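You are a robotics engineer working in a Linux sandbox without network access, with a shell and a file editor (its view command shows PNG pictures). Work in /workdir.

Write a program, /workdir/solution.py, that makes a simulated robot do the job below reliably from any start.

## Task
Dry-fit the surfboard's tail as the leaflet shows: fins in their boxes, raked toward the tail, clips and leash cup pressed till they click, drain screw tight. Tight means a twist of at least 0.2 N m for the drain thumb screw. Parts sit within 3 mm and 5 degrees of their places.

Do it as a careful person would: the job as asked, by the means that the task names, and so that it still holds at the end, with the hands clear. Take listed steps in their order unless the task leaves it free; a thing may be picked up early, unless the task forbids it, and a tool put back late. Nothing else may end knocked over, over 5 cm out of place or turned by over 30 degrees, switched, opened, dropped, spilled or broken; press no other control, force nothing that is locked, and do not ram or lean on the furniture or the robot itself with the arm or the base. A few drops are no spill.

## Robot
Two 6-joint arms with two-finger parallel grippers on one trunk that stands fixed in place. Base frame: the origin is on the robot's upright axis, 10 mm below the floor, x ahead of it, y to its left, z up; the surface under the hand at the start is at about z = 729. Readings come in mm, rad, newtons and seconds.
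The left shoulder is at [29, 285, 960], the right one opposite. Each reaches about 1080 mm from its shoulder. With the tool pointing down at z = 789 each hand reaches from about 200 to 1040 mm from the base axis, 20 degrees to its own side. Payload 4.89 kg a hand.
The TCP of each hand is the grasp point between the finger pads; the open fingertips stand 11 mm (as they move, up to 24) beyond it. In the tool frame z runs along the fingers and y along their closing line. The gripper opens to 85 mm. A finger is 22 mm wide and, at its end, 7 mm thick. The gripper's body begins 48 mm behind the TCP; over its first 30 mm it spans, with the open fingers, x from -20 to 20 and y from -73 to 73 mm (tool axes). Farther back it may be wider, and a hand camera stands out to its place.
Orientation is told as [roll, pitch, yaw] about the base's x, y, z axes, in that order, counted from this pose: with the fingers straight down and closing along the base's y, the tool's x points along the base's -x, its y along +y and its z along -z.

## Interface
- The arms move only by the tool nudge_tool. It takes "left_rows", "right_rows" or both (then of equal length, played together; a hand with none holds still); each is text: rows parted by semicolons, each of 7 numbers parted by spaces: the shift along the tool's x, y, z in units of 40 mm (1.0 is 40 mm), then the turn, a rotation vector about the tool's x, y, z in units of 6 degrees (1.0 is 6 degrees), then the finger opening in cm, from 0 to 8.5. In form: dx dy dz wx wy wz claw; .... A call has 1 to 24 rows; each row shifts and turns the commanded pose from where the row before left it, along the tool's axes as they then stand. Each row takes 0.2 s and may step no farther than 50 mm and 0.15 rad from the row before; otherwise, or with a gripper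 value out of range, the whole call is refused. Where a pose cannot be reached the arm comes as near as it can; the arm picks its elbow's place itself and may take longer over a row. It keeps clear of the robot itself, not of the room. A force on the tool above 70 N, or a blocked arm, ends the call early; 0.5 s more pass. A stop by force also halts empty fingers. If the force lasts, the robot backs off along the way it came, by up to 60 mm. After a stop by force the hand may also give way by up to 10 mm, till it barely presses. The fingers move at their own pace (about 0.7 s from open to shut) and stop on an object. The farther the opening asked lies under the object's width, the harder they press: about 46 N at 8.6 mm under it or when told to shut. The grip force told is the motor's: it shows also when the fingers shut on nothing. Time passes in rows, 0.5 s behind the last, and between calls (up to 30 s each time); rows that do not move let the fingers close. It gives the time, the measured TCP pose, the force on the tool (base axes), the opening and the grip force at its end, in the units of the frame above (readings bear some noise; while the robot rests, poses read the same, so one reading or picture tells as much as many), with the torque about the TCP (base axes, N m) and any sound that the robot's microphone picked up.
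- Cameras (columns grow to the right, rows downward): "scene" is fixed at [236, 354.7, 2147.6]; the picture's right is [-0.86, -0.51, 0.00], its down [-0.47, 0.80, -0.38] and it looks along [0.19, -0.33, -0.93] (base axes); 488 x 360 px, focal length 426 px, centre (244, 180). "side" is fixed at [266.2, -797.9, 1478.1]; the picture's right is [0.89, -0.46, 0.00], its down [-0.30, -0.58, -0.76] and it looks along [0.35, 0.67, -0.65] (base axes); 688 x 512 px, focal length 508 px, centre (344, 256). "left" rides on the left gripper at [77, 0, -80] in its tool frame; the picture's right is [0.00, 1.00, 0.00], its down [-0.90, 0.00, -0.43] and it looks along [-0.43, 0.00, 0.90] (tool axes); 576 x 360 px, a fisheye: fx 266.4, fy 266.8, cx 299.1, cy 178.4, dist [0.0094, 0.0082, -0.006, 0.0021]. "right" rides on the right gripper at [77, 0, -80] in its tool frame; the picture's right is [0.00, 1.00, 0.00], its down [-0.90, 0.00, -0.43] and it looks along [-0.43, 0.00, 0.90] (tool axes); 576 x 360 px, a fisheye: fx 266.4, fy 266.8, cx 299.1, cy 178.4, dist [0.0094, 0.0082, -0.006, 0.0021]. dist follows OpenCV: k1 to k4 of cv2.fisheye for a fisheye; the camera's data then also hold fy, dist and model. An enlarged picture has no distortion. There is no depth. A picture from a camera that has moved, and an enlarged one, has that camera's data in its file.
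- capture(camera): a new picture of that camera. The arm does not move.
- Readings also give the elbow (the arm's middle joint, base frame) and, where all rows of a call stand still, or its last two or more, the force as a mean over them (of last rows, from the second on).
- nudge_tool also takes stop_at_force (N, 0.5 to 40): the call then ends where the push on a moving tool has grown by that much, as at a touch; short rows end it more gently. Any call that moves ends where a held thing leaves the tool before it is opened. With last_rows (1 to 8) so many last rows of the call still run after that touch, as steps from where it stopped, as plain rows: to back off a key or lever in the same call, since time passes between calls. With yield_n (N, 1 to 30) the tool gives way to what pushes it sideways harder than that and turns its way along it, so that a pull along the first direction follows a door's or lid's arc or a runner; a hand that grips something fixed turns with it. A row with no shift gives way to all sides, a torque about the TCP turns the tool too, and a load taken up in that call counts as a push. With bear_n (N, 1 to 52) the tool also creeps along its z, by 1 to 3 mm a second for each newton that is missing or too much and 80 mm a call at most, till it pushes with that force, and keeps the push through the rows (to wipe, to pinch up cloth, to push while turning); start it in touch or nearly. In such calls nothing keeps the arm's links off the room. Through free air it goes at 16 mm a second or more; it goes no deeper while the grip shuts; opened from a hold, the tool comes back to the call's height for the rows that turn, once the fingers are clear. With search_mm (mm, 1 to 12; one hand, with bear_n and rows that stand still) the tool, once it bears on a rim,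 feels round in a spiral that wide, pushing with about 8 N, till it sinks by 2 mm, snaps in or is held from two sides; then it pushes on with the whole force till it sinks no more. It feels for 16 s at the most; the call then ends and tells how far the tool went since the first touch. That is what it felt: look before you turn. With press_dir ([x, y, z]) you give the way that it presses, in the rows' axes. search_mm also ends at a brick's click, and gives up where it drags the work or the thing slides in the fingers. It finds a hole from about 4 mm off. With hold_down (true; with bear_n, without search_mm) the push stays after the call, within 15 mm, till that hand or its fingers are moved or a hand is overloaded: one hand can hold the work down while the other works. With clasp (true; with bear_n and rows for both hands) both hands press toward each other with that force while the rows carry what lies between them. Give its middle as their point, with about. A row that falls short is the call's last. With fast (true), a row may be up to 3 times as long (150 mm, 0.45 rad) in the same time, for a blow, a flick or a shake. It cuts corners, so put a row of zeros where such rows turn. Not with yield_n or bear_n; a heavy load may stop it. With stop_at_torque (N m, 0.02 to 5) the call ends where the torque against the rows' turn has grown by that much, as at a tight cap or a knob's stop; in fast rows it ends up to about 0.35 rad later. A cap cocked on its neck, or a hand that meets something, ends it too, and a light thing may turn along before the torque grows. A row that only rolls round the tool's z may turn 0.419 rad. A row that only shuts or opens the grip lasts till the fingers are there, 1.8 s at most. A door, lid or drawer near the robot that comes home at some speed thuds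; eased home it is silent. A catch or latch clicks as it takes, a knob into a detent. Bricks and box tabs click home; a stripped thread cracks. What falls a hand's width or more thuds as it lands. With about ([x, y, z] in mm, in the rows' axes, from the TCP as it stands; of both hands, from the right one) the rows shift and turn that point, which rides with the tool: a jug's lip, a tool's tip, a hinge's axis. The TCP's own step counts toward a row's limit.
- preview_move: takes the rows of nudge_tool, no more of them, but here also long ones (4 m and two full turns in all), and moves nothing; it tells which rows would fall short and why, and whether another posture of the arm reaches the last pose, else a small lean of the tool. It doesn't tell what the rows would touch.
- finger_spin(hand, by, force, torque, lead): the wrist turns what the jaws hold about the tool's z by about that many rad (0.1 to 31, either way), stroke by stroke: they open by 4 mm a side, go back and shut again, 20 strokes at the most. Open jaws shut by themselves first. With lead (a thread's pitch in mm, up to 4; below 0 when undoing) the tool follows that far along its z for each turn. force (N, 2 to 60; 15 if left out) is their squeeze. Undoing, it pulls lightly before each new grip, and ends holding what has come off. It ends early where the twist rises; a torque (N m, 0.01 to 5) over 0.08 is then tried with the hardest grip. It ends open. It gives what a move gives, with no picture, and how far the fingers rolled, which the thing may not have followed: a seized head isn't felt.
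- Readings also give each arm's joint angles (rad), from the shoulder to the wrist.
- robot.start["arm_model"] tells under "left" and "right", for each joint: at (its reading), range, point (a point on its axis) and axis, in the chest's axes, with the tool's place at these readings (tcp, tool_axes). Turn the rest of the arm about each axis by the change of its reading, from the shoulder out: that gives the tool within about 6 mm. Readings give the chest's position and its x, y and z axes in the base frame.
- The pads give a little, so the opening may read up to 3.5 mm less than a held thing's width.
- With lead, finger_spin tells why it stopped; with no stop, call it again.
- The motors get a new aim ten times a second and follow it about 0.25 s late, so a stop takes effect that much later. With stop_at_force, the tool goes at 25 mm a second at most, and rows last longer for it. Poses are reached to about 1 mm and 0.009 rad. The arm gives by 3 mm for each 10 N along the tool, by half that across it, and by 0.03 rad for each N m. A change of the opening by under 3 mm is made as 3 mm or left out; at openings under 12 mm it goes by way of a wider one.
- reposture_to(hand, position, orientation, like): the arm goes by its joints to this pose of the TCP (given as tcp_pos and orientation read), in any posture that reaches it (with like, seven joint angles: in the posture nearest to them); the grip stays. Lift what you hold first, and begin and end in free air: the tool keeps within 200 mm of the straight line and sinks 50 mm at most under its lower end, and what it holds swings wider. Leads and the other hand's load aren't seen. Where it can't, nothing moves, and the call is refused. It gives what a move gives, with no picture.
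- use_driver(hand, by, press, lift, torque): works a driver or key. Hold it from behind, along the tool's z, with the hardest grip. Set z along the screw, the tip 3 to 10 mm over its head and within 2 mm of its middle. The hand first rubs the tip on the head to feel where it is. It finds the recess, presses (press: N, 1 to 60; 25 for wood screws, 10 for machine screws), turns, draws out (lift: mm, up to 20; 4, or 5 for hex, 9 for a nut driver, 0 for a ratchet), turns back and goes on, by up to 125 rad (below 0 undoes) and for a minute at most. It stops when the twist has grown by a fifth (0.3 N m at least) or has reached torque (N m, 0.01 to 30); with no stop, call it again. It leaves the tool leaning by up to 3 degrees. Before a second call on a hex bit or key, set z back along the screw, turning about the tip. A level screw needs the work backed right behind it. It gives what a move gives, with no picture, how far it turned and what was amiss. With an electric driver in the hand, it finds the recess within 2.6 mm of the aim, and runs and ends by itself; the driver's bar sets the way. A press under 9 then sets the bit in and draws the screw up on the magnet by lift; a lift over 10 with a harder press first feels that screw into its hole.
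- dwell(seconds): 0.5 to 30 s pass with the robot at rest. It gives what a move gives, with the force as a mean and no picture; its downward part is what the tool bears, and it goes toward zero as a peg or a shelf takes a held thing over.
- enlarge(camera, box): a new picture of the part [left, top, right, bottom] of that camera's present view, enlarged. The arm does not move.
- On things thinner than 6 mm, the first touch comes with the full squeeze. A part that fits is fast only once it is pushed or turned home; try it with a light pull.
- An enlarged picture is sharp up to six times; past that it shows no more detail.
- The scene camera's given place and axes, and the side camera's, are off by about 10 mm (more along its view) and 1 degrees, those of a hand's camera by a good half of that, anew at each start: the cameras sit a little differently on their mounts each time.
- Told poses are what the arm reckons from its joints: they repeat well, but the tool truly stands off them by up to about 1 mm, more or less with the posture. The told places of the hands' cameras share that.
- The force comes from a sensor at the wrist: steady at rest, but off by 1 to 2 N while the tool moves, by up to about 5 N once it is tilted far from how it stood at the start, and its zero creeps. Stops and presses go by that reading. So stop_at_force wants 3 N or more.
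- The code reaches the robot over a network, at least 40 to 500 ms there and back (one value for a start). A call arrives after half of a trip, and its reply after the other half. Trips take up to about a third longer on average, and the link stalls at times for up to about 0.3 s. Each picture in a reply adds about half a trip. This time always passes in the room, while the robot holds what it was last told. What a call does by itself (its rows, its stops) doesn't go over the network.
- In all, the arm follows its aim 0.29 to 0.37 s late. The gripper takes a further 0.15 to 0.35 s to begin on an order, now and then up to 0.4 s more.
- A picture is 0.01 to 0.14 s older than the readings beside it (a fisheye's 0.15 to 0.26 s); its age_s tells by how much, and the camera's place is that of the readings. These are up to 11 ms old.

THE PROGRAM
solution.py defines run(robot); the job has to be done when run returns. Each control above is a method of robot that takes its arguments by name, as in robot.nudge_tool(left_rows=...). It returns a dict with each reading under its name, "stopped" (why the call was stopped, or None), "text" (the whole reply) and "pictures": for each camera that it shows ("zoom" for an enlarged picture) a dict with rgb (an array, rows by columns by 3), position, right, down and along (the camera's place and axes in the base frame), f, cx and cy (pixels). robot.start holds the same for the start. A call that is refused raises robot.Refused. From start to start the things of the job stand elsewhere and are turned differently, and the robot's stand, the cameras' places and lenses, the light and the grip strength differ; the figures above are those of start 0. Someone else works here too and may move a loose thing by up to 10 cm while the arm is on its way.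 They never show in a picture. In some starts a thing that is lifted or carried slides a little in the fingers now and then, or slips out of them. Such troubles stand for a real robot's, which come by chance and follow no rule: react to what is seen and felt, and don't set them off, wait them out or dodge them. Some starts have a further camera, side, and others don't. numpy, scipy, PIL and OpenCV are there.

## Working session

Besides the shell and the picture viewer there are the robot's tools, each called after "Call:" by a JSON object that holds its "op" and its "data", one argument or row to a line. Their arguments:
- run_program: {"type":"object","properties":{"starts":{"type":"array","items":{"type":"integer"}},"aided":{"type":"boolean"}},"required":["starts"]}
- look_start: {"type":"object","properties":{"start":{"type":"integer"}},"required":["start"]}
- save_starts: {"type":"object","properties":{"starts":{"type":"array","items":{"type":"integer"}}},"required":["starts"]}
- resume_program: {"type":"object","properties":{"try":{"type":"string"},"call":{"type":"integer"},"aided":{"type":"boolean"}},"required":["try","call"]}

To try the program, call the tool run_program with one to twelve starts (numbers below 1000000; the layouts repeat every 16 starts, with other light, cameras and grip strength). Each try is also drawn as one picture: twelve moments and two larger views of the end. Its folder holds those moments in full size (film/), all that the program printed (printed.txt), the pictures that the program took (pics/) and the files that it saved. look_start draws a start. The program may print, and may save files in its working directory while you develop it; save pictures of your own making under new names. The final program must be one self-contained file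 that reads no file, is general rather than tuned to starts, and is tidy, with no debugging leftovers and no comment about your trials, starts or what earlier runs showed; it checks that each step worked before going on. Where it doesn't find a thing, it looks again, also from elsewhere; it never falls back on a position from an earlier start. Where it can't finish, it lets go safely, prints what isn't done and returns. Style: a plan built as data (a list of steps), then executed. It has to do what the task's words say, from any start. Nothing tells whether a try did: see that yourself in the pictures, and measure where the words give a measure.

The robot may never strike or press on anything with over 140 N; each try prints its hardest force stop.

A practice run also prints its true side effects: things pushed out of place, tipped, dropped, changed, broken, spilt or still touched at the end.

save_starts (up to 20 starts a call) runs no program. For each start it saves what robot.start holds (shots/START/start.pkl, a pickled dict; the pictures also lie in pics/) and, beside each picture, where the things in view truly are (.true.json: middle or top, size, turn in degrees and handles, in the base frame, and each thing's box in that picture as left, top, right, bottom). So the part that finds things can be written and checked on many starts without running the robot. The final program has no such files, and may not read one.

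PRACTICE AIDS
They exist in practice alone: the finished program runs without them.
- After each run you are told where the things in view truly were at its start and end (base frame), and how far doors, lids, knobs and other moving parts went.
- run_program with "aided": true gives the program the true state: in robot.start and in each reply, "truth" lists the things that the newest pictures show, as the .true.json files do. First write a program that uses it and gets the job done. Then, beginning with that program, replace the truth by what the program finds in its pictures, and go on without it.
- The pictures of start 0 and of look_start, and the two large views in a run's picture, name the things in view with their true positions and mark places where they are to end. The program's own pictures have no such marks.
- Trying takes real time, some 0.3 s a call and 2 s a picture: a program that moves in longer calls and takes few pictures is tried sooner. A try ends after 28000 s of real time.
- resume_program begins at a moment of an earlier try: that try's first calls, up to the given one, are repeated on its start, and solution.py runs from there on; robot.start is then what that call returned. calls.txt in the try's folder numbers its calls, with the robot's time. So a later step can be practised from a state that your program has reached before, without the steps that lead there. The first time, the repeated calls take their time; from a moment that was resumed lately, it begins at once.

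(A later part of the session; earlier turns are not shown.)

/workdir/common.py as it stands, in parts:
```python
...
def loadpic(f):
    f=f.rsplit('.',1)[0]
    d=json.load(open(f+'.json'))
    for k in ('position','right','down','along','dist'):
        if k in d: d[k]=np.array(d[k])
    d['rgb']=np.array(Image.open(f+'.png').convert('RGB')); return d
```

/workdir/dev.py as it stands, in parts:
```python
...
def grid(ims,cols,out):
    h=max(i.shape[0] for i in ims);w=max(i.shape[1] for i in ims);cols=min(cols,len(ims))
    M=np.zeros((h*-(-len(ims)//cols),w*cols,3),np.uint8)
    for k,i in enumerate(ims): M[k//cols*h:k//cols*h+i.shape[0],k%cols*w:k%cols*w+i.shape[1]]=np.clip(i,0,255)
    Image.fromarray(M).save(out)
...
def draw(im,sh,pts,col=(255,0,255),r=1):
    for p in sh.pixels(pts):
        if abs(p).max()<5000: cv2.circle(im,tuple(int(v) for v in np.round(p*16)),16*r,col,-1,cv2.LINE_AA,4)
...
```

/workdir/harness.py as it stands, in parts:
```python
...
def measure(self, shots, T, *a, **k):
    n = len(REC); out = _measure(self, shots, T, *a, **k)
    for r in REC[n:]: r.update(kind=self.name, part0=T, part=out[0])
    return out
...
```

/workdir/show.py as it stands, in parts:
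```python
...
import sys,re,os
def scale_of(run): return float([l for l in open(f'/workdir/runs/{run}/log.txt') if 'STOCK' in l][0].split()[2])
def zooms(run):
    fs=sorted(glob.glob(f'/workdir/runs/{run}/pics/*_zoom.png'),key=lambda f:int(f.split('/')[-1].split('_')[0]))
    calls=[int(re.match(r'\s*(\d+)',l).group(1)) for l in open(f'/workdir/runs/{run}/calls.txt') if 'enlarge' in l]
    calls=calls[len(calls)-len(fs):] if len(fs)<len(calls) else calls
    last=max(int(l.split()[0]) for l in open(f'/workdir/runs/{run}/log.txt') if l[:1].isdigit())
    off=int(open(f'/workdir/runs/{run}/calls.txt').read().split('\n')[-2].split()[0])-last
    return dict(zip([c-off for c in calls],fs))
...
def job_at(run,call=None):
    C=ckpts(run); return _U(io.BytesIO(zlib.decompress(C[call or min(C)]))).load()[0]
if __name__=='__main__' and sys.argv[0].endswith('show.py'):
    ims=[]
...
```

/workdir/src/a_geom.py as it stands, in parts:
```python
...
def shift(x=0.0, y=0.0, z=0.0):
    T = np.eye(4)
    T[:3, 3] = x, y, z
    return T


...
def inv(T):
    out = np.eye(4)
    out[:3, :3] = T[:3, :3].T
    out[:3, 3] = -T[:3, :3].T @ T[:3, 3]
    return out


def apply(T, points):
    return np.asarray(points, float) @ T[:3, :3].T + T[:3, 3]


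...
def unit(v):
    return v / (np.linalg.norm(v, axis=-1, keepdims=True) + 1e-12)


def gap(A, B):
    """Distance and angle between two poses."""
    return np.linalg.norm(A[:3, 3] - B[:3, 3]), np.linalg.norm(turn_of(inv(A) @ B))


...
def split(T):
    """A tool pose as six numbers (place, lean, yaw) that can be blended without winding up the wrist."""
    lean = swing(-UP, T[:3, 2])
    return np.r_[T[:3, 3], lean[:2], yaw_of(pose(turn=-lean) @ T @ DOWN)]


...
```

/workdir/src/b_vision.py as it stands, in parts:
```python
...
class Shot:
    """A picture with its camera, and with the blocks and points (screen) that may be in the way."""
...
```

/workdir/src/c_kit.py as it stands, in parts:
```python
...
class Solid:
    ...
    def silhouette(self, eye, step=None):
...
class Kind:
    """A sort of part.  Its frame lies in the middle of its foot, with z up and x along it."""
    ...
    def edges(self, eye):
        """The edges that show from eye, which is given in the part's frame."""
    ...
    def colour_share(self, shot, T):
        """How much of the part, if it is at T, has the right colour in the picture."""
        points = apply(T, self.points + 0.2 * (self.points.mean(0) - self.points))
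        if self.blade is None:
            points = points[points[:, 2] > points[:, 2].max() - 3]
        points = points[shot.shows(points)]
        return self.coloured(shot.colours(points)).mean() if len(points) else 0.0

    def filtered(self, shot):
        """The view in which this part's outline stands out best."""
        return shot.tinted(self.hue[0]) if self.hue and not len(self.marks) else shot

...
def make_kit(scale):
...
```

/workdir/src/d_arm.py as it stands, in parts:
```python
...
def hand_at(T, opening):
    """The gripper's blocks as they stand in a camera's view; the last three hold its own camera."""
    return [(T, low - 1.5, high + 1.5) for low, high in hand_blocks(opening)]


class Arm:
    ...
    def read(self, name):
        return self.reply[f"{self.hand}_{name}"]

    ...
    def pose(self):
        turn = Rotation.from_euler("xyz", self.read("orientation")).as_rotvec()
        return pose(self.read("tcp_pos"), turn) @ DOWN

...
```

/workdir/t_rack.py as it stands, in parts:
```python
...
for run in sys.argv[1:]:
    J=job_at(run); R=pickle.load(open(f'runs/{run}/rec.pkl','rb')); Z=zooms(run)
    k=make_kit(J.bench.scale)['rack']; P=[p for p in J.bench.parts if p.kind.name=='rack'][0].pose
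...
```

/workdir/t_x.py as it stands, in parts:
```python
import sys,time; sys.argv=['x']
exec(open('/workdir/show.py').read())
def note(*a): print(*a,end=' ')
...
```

View /workdir/v/m.png

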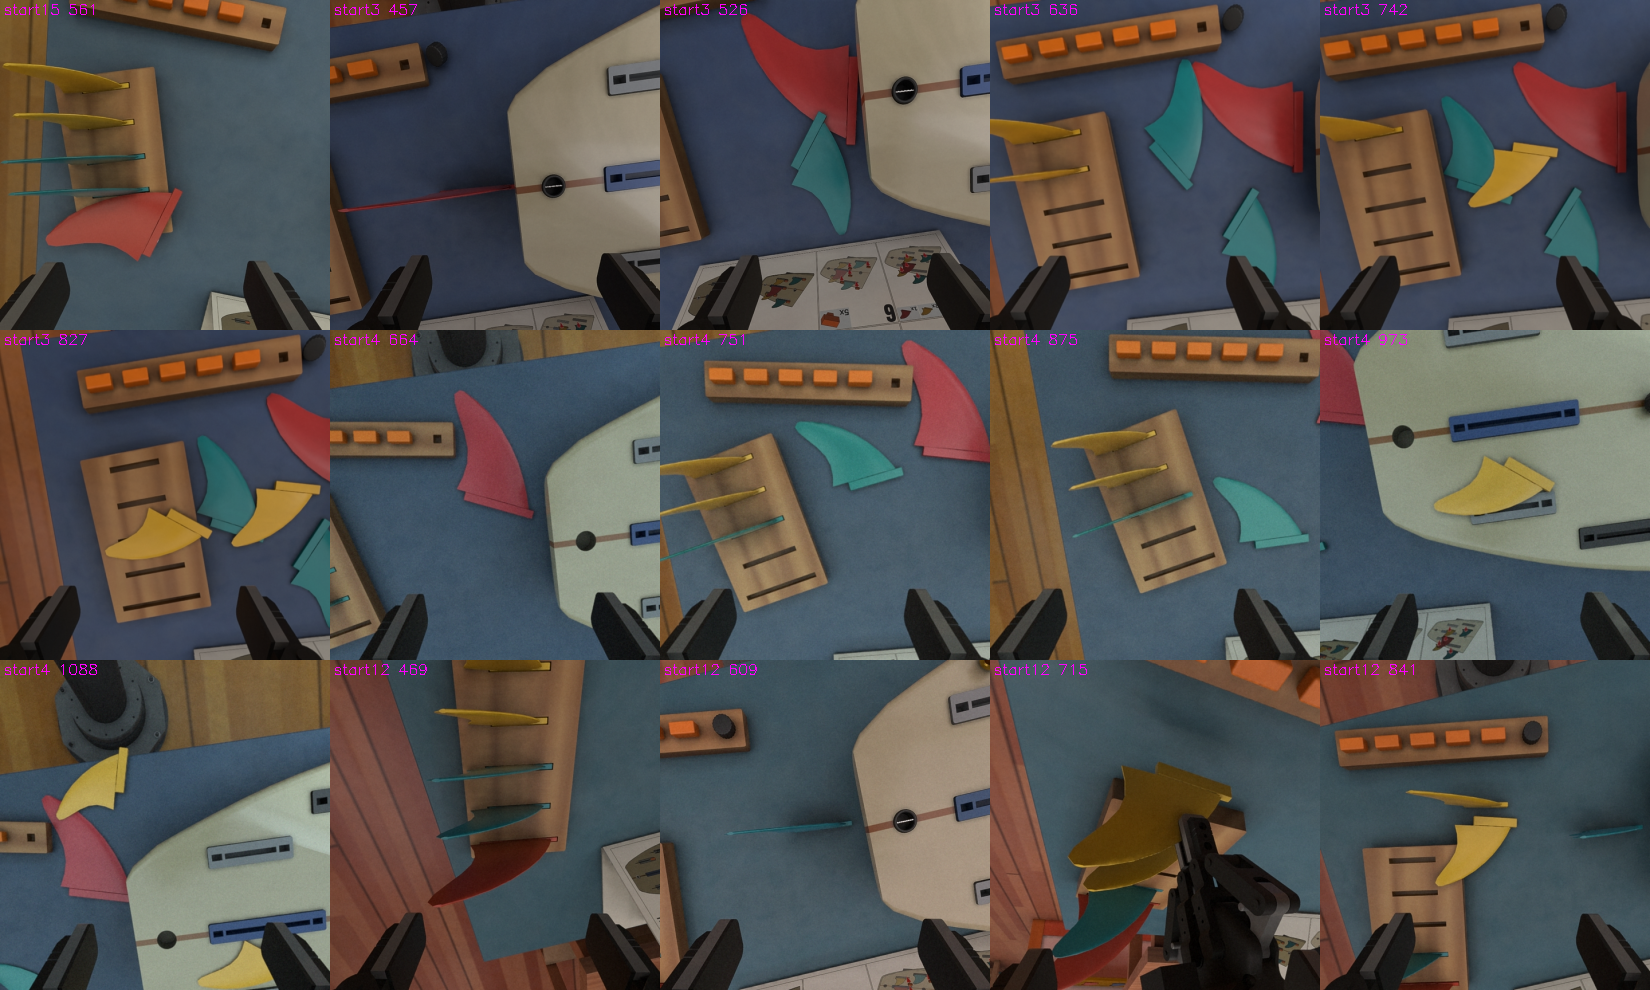

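```bash
cd /workdir && cat > t_blob.py <<'E'
exec(open('/workdir/show.py').read())
import time
def whitened(contour):
    m = cv2.moments(contour.astype(np.float32))
    centre = np.array([m["m10"], m["m01"]]) / m["m00"]
    shape = np.linalg.cholesky(np.array([(m["mu20"], m["mu11"]), (m["mu11"], m["mu02"])]) / m["m00"])
    return (contour - centre) @ np.linalg.inv(shape).T, centre, shape
def match(shot, outline, contour):
    model = whitened(outline[:, ::2])[0] @ (1, 1j)
    seen, centre, shape = whitened(contour)
    turned = np.exp(1j * np.arange(0, 2 * np.pi, 0.1))[:, None, None] * [model, model.conj()]
    turned = np.stack([turned.real, turned.imag], -1).reshape(-1, len(model), 2)
    misses = cKDTree(seen).query(turned)[0].mean(1)
    if misses.min() > 0.2: return []
    rays = (turned[misses.argmin()] @ shape.T + centre - shot.centre) / shot.focal
    _, turns, places, _ = cv2.solvePnPGeneric(outline, rays, np.eye(3), None, flags=cv2.SOLVEPNP_IPPE)
    return [(shot.eye @ pose(p.ravel(), t), misses.min()) for t, p in zip(turns, places)]
def outlines(self, shot):
    x=self.body.high[0]
    poly=np.vstack([self.blade,[(-x,0,self.depth),(-x,0,0),(x,0,0),(x,0,self.depth)]])
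    outline=np.vstack([np.linspace(a,b,1+int(np.linalg.norm(b-a)/15),endpoint=False) for a,b in zip(poly,np.roll(poly,-1,0))])
    view=self.filtered(shot)
    grey=cv2.GaussianBlur(view.image[...,0],(0,0),1.5); out=[]
    for level in np.linspace(np.median(grey),grey.max(),7)[1:-1]:
        for c in cv2.findContours((grey>level).astype(np.uint8),cv2.RETR_EXTERNAL,cv2.CHAIN_APPROX_NONE)[0]:
            if 0.005<cv2.contourArea(c)/shot.focal.prod()<0.5:
                for T,m in match(shot,outline,c[:,0].astype(float)):
                    if self.colour_share(shot,T)>0.6:
                        T,q=self.measure([view],T,shift(*apply(T,self.middle)),(20,20,20,.3,.3,.3),(14,8,4,2,1))
                        out.append((T,q,m))
    return sorted(out,key=lambda o:-o[1])
def shot_at(run,c,J,Z):
    p=loadpic(Z[c]); cam=[l for l in open(f'runs/{run}/calls.txt') if 'enlarge' in l][-len(Z):][list(Z).index(c)]
    a=J.helper if 'right' in cam else J.fitter
    sh=Shot(p,a.mount); return Shot(p,a.mount,hand_at(sh.told@inv(a.camera),85)[:-3],J.bench.furniture['board'])
if __name__=='__main__' and 't_blob' in sys.argv[0]:
  ims=[]
  for run in ['035_start15','035_start3','035_start4','035_start12']:
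    Z=zooms(run); J=job_at(run); kit=make_kit(J.bench.scale)
    for l in open(f'runs/{run}/log.txt'):
        if 'DROP' in l and ('fin' in l or 'keel' in l):
            c0=int(l.split()[0]); c=min(k for k in Z if k>c0); kind=kit[l.split('DROP ')[1].split(' [')[0]]
            sh=shot_at(run,c,J,Z); t=time.time(); o=outlines(kind,sh)
            print(run[4:],c,kind.name,'%.1fs'%(time.time()-t),len(o),['%.2f m%.2f z%.0f ny%.2f'%(q,m,apply(T,kind.points)[:,2].min()-J.bench.table,T[2,1]) for T,q,m in o[:2]])
            im=sh.image.astype(np.uint8).copy()
            for T,q,m in o[:1]: draw(im,sh,apply(T,kind.edges(apply(inv(T),sh.eye[:3,3]))[:,:3]),r=2)
            ims.append(cv2.resize(im,(330,330),interpolation=cv2.INTER_AREA))
  grid(ims,5,'/workdir/v/m.png')
E
python3 t_blob.py
```

```text
start15 561 keel 0.1s 2 ['0.89 m0.04 z34 ny-1.00', '0.85 m0.04 z35 ny-1.00']
start3 457 keel 0.1s 0 []
start3 526 large fin 0.1s 8 ['0.79 m0.06 z9 ny1.00', '0.77 m0.05 z9 ny1.00']
start3 636 large fin 0.1s 14 ['0.85 m0.10 z4 ny-1.00', '0.84 m0.05 z5 ny-1.00']
start3 742 small fin 0.2s 14 ['0.95 m0.03 z-1 ny0.95', '0.95 m0.03 z-1 ny0.95']
start3 827 small fin 0.2s 12 ['0.92 m0.04 z1 ny0.99', '0.92 m0.04 z1 ny0.99']
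start4 664 keel 0.2s 8 ['0.97 m0.15 z4 ny-1.00', '0.93 m0.04 z5 ny-1.00']
start4 751 large fin 0.1s 8 ['0.92 m0.03 z3 ny-0.99', '0.92 m0.03 z3 ny-0.99']
start4 875 large fin 0.1s 6 ['0.90 m0.03 z10 ny-1.00', '0.90 m0.03 z10 ny-1.00']
start4 973 small fin 0.5s 10 ['0.85 m0.03 z78 ny1.00', '0.85 m0.04 z78 ny0.99']
start4 1088 small fin 0.2s 19 ['1.00 m0.15 z49 ny0.96', '0.99 m0.16 z54 ny0.98']
start12 469 keel 0.1s 12 ['0.71 m0.14 z-1 ny0.01', '0.46 m0.09 z-2 ny-0.01']
start12 609 large fin 0.1s 6 ['0.81 m0.11 z-52 ny0.03', '0.15 m0.12 z11 ny-0.26']
start12 715 small fin 0.1s 9 ['0.61 m0.13 z-123 ny-0.56', '0.56 m0.13 z-101 ny0.97']
start12 841 small fin 0.1s 12 ['0.99 m0.09 z-15 ny-0.03', '0.91 m0.05 z-3 ny0.93']
```

View /workdir/v/m.png

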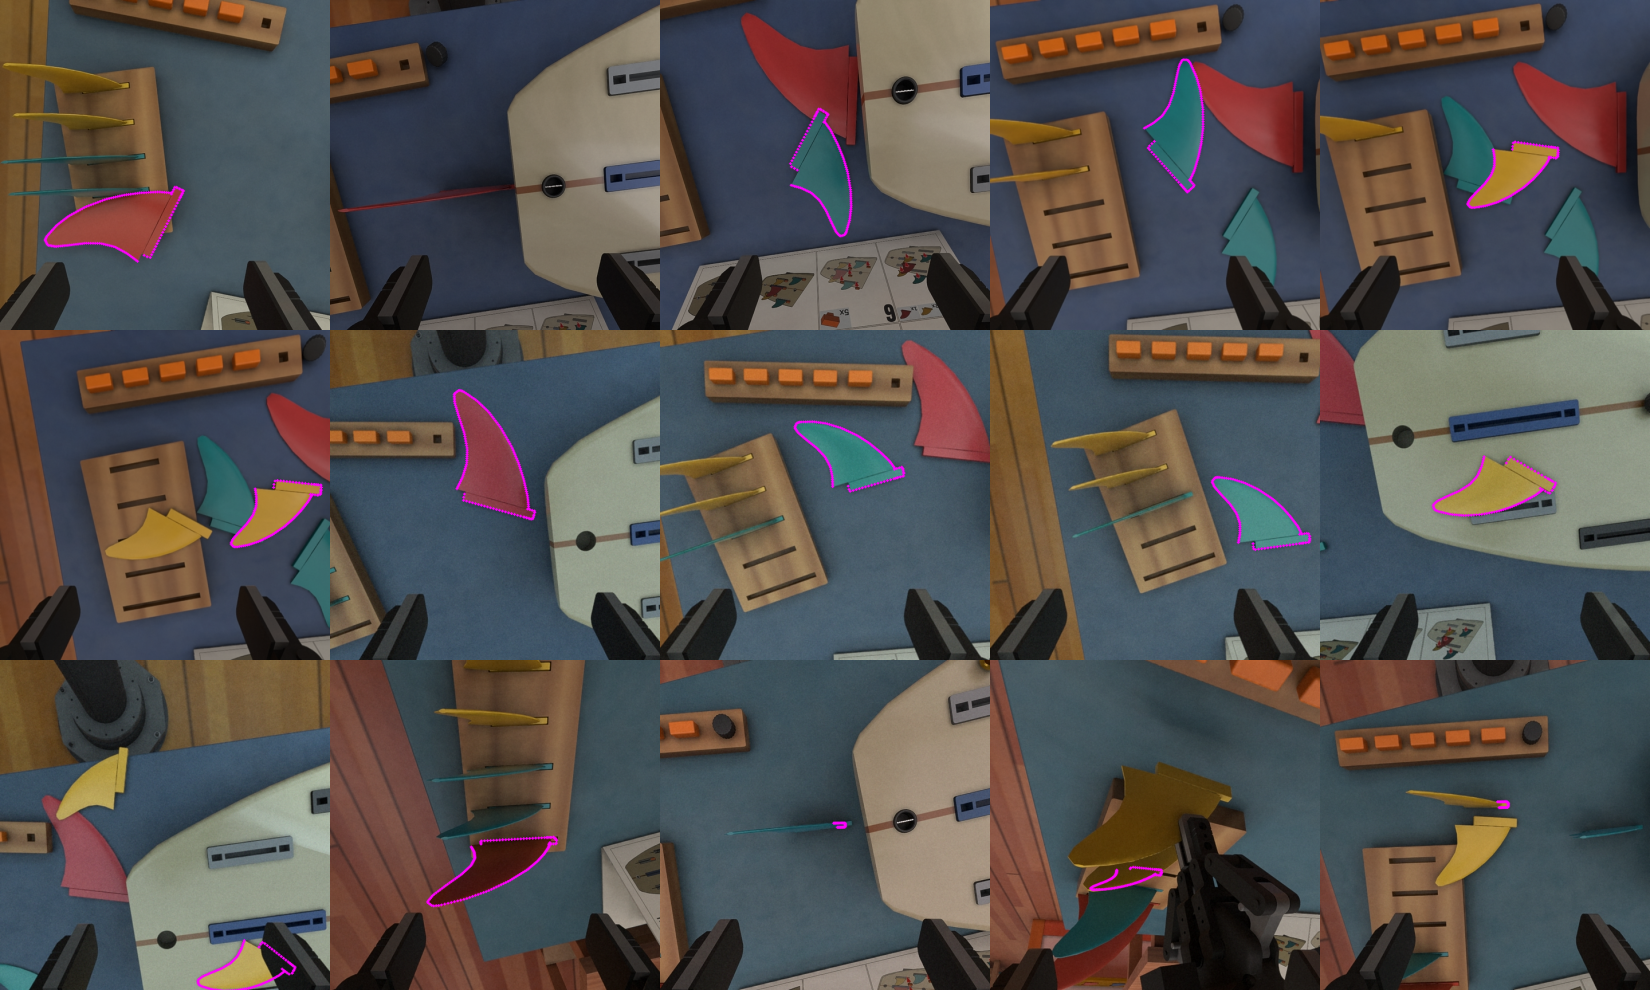

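```bash
cd /workdir && cat > t_rim.py <<'E'
exec(open('/workdir/t_blob.py').read())
cases=[('035_start15',561,'keel'),('035_start3',526,'large fin'),('035_start3',636,'large fin'),('035_start3',742,'small fin'),('035_start4',664,'keel'),('035_start4',751,'large fin'),('035_start4',875,'large fin'),('035_start4',973,'small fin')]
P=[0,0]
def edges(self,eye):
    tab = self.body.silhouette(eye, 1.2)
    toe = tab[tab[:, 0] > self.blade[0, 0] - 4]
    rim=self.rim(); n=unit(np.cross(rim[:,3:6],rim[:,:3]-eye)); n*=np.sign((n*rim[:,6:9]).sum(1,keepdims=True))
    rim[:,:3]+=(P[1]-P[0])*rim[:,6:9]+P[0]*n
    return np.vstack([toe[::3], tab[tab[:, 2] < self.depth - 1][::4], rim])
Kind.edges=edges
data=[]
for run,c,name in cases:
    Z=zooms(run); J=job_at(run); kind=make_kit(J.bench.scale)[name]; cs=[k for k in Z if k>=c][:3]
    shots=[shot_at(run,k,J,Z) for k in cs]; data.append((J,kind,shots,outlines(kind,shots[0])[0][0]))
ims=[]
for P[:] in ([0,0],[0,.5],[0,1],[1.5,0],[1.5,.5],[1.5,1],[3,.5]):
  for tint in (1,0):
    out=[]
    for J,kind,shots,T in data:
        v=[kind.filtered(s) if tint else s for s in shots]
        T,q=kind.measure([kind.filtered(s) for s in shots],T,shift(*apply(T,kind.middle)),(10,10,10,.2,.2,.2),(12,12,6,3))
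        T,q=kind.measure(v,T,shift(*apply(T,kind.middle)),(10,10,10,.2,.2,.2),(2,1.2,.8))
        out.append('%.2f/%4.1f'%(q,apply(T,kind.points)[:,2].min()-J.bench.table))
        if P==[0,0] and tint and len(ims)<4 and kind.name!='large fin' and J is not data[0][0]:
            for sh in shots[1:]:
                im=sh.image.astype(np.uint8).copy(); draw(im,sh,apply(T,kind.edges(apply(inv(T),sh.eye[:3,3]))[:,:3]),(0,255,255),r=1); ims.append(im)
    print(P,tint,*out)
grid(ims,2,'v/m.png')
E
python3 t_rim.py
```

```text
[0, 0] 1 0.54/20.0 0.59/ 0.4 0.33/-8.6 0.61/-2.7 0.64/ 1.2 0.39/ 1.7 0.36/ 0.7 0.69/76.7
[0, 0] 0 0.66/21.1 0.82/ 1.3 0.39/-7.7 0.52/-4.4 0.73/ 1.3 0.58/ 1.1 0.55/ 1.9 0.72/76.8
[0, 0.5] 1 0.61/20.7 0.70/ 0.9 0.36/-8.5 0.50/-2.1 0.80/ 1.1 0.49/ 0.8 0.36/ 0.4 0.67/76.2
[0, 0.5] 0 0.65/21.1 0.88/ 0.0 0.56/-8.3 0.51/-8.1 0.79/-0.0 0.67/ 0.0 0.60/-1.0 0.69/73.0
[0, 1] 1 0.66/20.5 0.80/ 0.6 0.39/-9.2 0.48/-5.9 0.80/-0.1 0.64/ 0.3 0.53/-0.4 0.60/73.4
[0, 1] 0 0.69/21.9 0.86/-2.0 0.56/-7.5 0.56/-12.8 0.79/-1.0 0.66/-0.4 0.64/-1.1 0.70/68.2
[1.5, 0] 1 0.56/20.2 0.59/-0.0 0.34/-8.0 0.61/-2.7 0.65/ 1.3 0.40/ 1.5 0.39/ 0.8 0.69/76.7
[1.5, 0] 0 0.65/21.1 0.81/ 0.9 0.42/-7.3 0.52/-4.4 0.73/ 1.0 0.62/ 0.7 0.58/ 1.0 0.73/76.8
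[1.5, 0.5] 1 0.61/20.7 0.72/ 0.5 0.37/-8.0 0.49/-1.9 0.81/ 1.0 0.53/ 0.6 0.36/ 0.1 0.67/76.3
[1.5, 0.5] 0 0.65/21.1 0.88/-0.2 0.57/-7.7 0.52/-8.1 0.79/-0.1 0.66/ 0.1 0.59/ 0.6 0.69/72.8
[1.5, 1] 1 0.66/20.6 0.81/ 0.2 0.49/-8.9 0.47/-5.8 0.79/-0.3 0.65/ 0.2 0.54/-0.6 0.60/73.5
[1.5, 1] 0 0.70/22.0 0.86/-2.5 0.57/-6.6 0.54/-12.7 0.79/-1.1 0.64/-0.5 0.64/-1.3 0.69/68.0
[3, 0.5] 1 0.60/20.7 0.73/ 0.2 0.35/-7.7 0.48/-1.7 0.81/ 0.8 0.59/-0.0 0.36/ 0.7 0.67/76.3
[3, 0.5] 0 0.65/21.1 0.87/-0.4 0.57/-6.6 0.53/-8.1 0.80/-0.2 0.65/ 0.1 0.61/ 0.2 0.70/72.7
```

View /workdir/v/m.png

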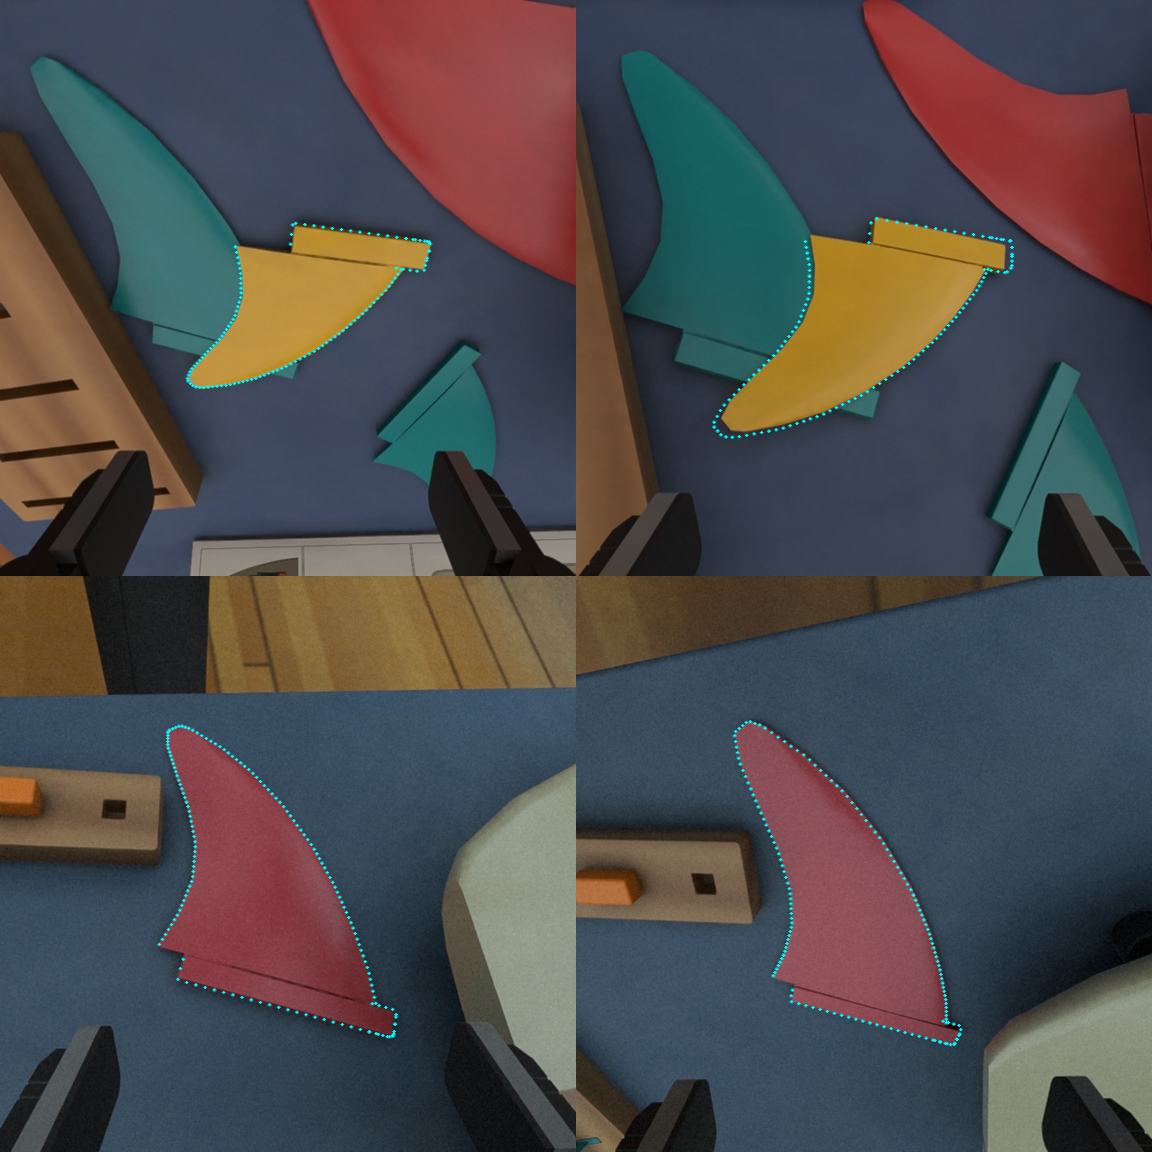

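```bash
cd /workdir && cat > t_rim2.py <<'E'
s=open('/workdir/t_rim.py').read(); exec(s[:s.index('ims=[]')])
P[:]=[1.5,.5]
for (run,c,name),(J,kind,shots,T) in zip(cases,data):
    R=pickle.load(open(f'runs/{run}/rec.pkl','rb')); Z=zooms(run); cs=[k for k in Z if k>=c][:3]
    T,q=kind.measure([kind.filtered(s) for s in shots],T,shift(*apply(T,kind.middle)),(10,10,10,.2,.2,.2),(12,12,6,3,2,1))
    print(run,c,name,'ny',T[:3,1])
    for s,k in zip(shots,cs):
        U,q=kind.measure([s],T,shift(*apply(T,kind.middle)),(10,10,10,.2,.2,.2),(4,3,2,1))
        e=[r['eye'] for r in R if r['call']==k]
        print('   ',k,'LR'[int(np.allclose(s.told@J.helper.mount,s.eye))],e and '%.1f'%gap(e[0],s.eye)[0],'%.2f'%q,s.eye[:3,:3].T@(apply(U,kind.middle)-apply(T,kind.middle)),U[:3,1])
E
python3 t_rim2.py
```

```text
035_start15 561 keel ny [ 0.09 -0.01 -1.  ]
    561 L 9.8 0.97 [-1.09  1.05 -0.06] [ 0.02  0.   -1.  ]
    563 L 9.8 0.91 [-1.27  0.71 -3.94] [ 0.01  0.01 -1.  ]
    565 L 9.8 0.94 [-2.17 -0.88  1.52] [ 0.01 -0.01 -1.  ]
035_start3 526 large fin ny [ 0.05 -0.01  1.  ]
    526 L 0.0 0.95 [-0.65 -1.07  1.3 ] [ 0.04 -0.04  1.  ]
    528 L 0.0 0.92 [ 0.35 -1.03  3.07] [ 0.05 -0.02  1.  ]
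    530 L 0.0 0.96 [-0.41 -0.44  1.16] [ 0.06 -0.04  1.  ]
035_start3 636 large fin ny [-0.   -0.11 -0.99]
    636 L 13.6 0.96 [-1.33  1.42 -1.09] [-0.01 -0.01 -1.  ]
    641 L 0.0 0.00 [0. 0. 0.] [-0.   -0.11 -0.99]
    643 L 0.0 0.71 [ 3.46 -2.27 -9.88] [-0.02  0.01 -1.  ]
035_start3 742 small fin ny [-0.13 -0.02  0.99]
    742 L 13.6 0.92 [ 0.38 -0.81  3.88] [-0.11  0.06  0.99]
    745 L 13.6 0.89 [0.94 0.06 5.11] [-0.08  0.02  1.  ]
    747 L 13.6 0.90 [ 0.99 -1.87  9.56] [-0.07  0.05  1.  ]
035_start4 664 keel ny [ 0.02 -0.01 -1.  ]
    664 L 0.0 0.97 [-0.13  0.49  0.28] [ 0.    0.01 -1.  ]
    666 L 0.0 0.92 [-0.12 -0.8   2.62] [ 0.02 -0.01 -1.  ]
    668 L 0.0 0.95 [0.89 0.81 0.81] [ 0.   -0.01 -1.  ]
035_start4 751 large fin ny [ 0.03  0.02 -1.  ]
    751 L 12.9 0.88 [ 1.65  1.28 -2.18] [ 0.05 -0.01 -1.  ]
    753 L 12.9 0.95 [ 0.18  1.29 -2.23] [ 0.03 -0.   -1.  ]
    755 L 12.9 0.91 [ 0.74 -0.09  0.81] [ 0.01  0.01 -1.  ]
035_start4 875 large fin ny [ 0.08 -0.03 -1.  ]
    875 L 12.9 0.90 [ 1.55  2.2  -3.34] [ 0.05  0.   -1.  ]
    878 L 12.9 0.91 [-0.25  1.09 -1.07] [ 0.01  0.   -1.  ]
    880 L 12.9 0.93 [ 0.91  0.64 -0.54] [ 0.01  0.01 -1.  ]
035_start4 973 small fin ny [-0.06 -0.03  1.  ]
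    973 L 0.0 0.92 [ 0.4  -1.03  2.61] [-0.06  0.03  1.  ]
    975 L 0.0 0.88 [-0.   -0.    4.69] [-0.05 -0.01  1.  ]
    977 L 0.0 0.94 [ 0.25 -0.82  1.72] [-0.05  0.01  1.  ]
```

```bash
cd /workdir && python3 - <<'E'
s=open('t_blob.py').read()
i=s.index("    p=loadpic(Z[c]); cam="); j=s.index("    sh=Shot(p,a.mount)")
s=s[:i]+"""    p=loadpic(Z[c]); h=[l.split()[3] for l in open(f'/workdir/runs/{run}/log.txt') if ' . nudge' in l and int(l.split()[0])<c][-1]
    a=J.helper if h=='r' else J.fitter
"""+s[j:]
open('t_blob.py','w').write(s)
E
python3 t_rim.py
```

```text
[0, 0] 1 0.78/24.9 0.59/ 0.4 0.62/ 0.5 0.71/ 1.2 0.64/ 1.2 0.71/ 0.7 0.62/ 1.3 0.69/76.7
[0, 0] 0 0.89/25.6 0.82/ 1.3 0.65/ 2.9 0.69/ 1.1 0.73/ 1.3 0.79/ 0.0 0.79/ 0.3 0.72/76.8
[0, 0.5] 1 0.85/24.9 0.70/ 0.9 0.68/ 1.9 0.81/ 1.3 0.80/ 1.1 0.79/ 0.9 0.81/-0.5 0.67/76.2
[0, 0.5] 0 0.91/24.5 0.88/ 0.0 0.72/ 2.8 0.75/-1.4 0.79/-0.0 0.76/ 0.2 0.79/-2.2 0.69/73.0
[0, 1] 1 0.89/24.8 0.80/ 0.6 0.72/ 2.5 0.78/-1.4 0.80/-0.1 0.83/-0.7 0.85/ 0.2 0.60/73.4
[0, 1] 0 0.89/22.7 0.86/-2.0 0.66/ 2.4 0.76/-3.7 0.79/-1.0 0.73/-0.9 0.74/-2.1 0.70/68.2
[1.5, 0] 1 0.78/24.9 0.59/-0.0 0.67/ 1.3 0.72/ 1.2 0.65/ 1.3 0.73/ 0.8 0.64/ 1.4 0.69/76.7
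[1.5, 0] 0 0.89/25.6 0.81/ 0.9 0.64/ 2.6 0.70/ 1.2 0.73/ 1.0 0.80/ 0.0 0.80/ 0.2 0.73/76.8
[1.5, 0.5] 1 0.85/24.9 0.72/ 0.5 0.74/ 2.7 0.81/ 1.3 0.81/ 1.0 0.81/ 0.7 0.79/-1.0 0.67/76.3
[1.5, 0.5] 0 0.91/24.3 0.88/-0.2 0.69/ 2.3 0.76/-1.3 0.79/-0.1 0.76/ 0.2 0.79/-2.3 0.69/72.8
[1.5, 1] 1 0.89/24.5 0.81/ 0.2 0.76/ 2.5 0.79/-1.4 0.79/-0.3 0.83/-0.6 0.84/-0.0 0.60/73.5
[1.5, 1] 0 0.88/22.4 0.86/-2.5 0.65/ 1.8 0.77/-3.7 0.79/-1.1 0.73/-0.7 0.74/-1.8 0.69/68.0
[3, 0.5] 1 0.85/25.0 0.73/ 0.2 0.75/ 1.9 0.81/ 1.2 0.81/ 0.8 0.81/ 0.7 0.80/-1.3 0.67/76.3
[3, 0.5] 0 0.91/24.0 0.87/-0.4 0.70/ 1.5 0.77/-1.3 0.80/-0.2 0.76/-0.1 0.80/-1.7 0.70/72.7
```

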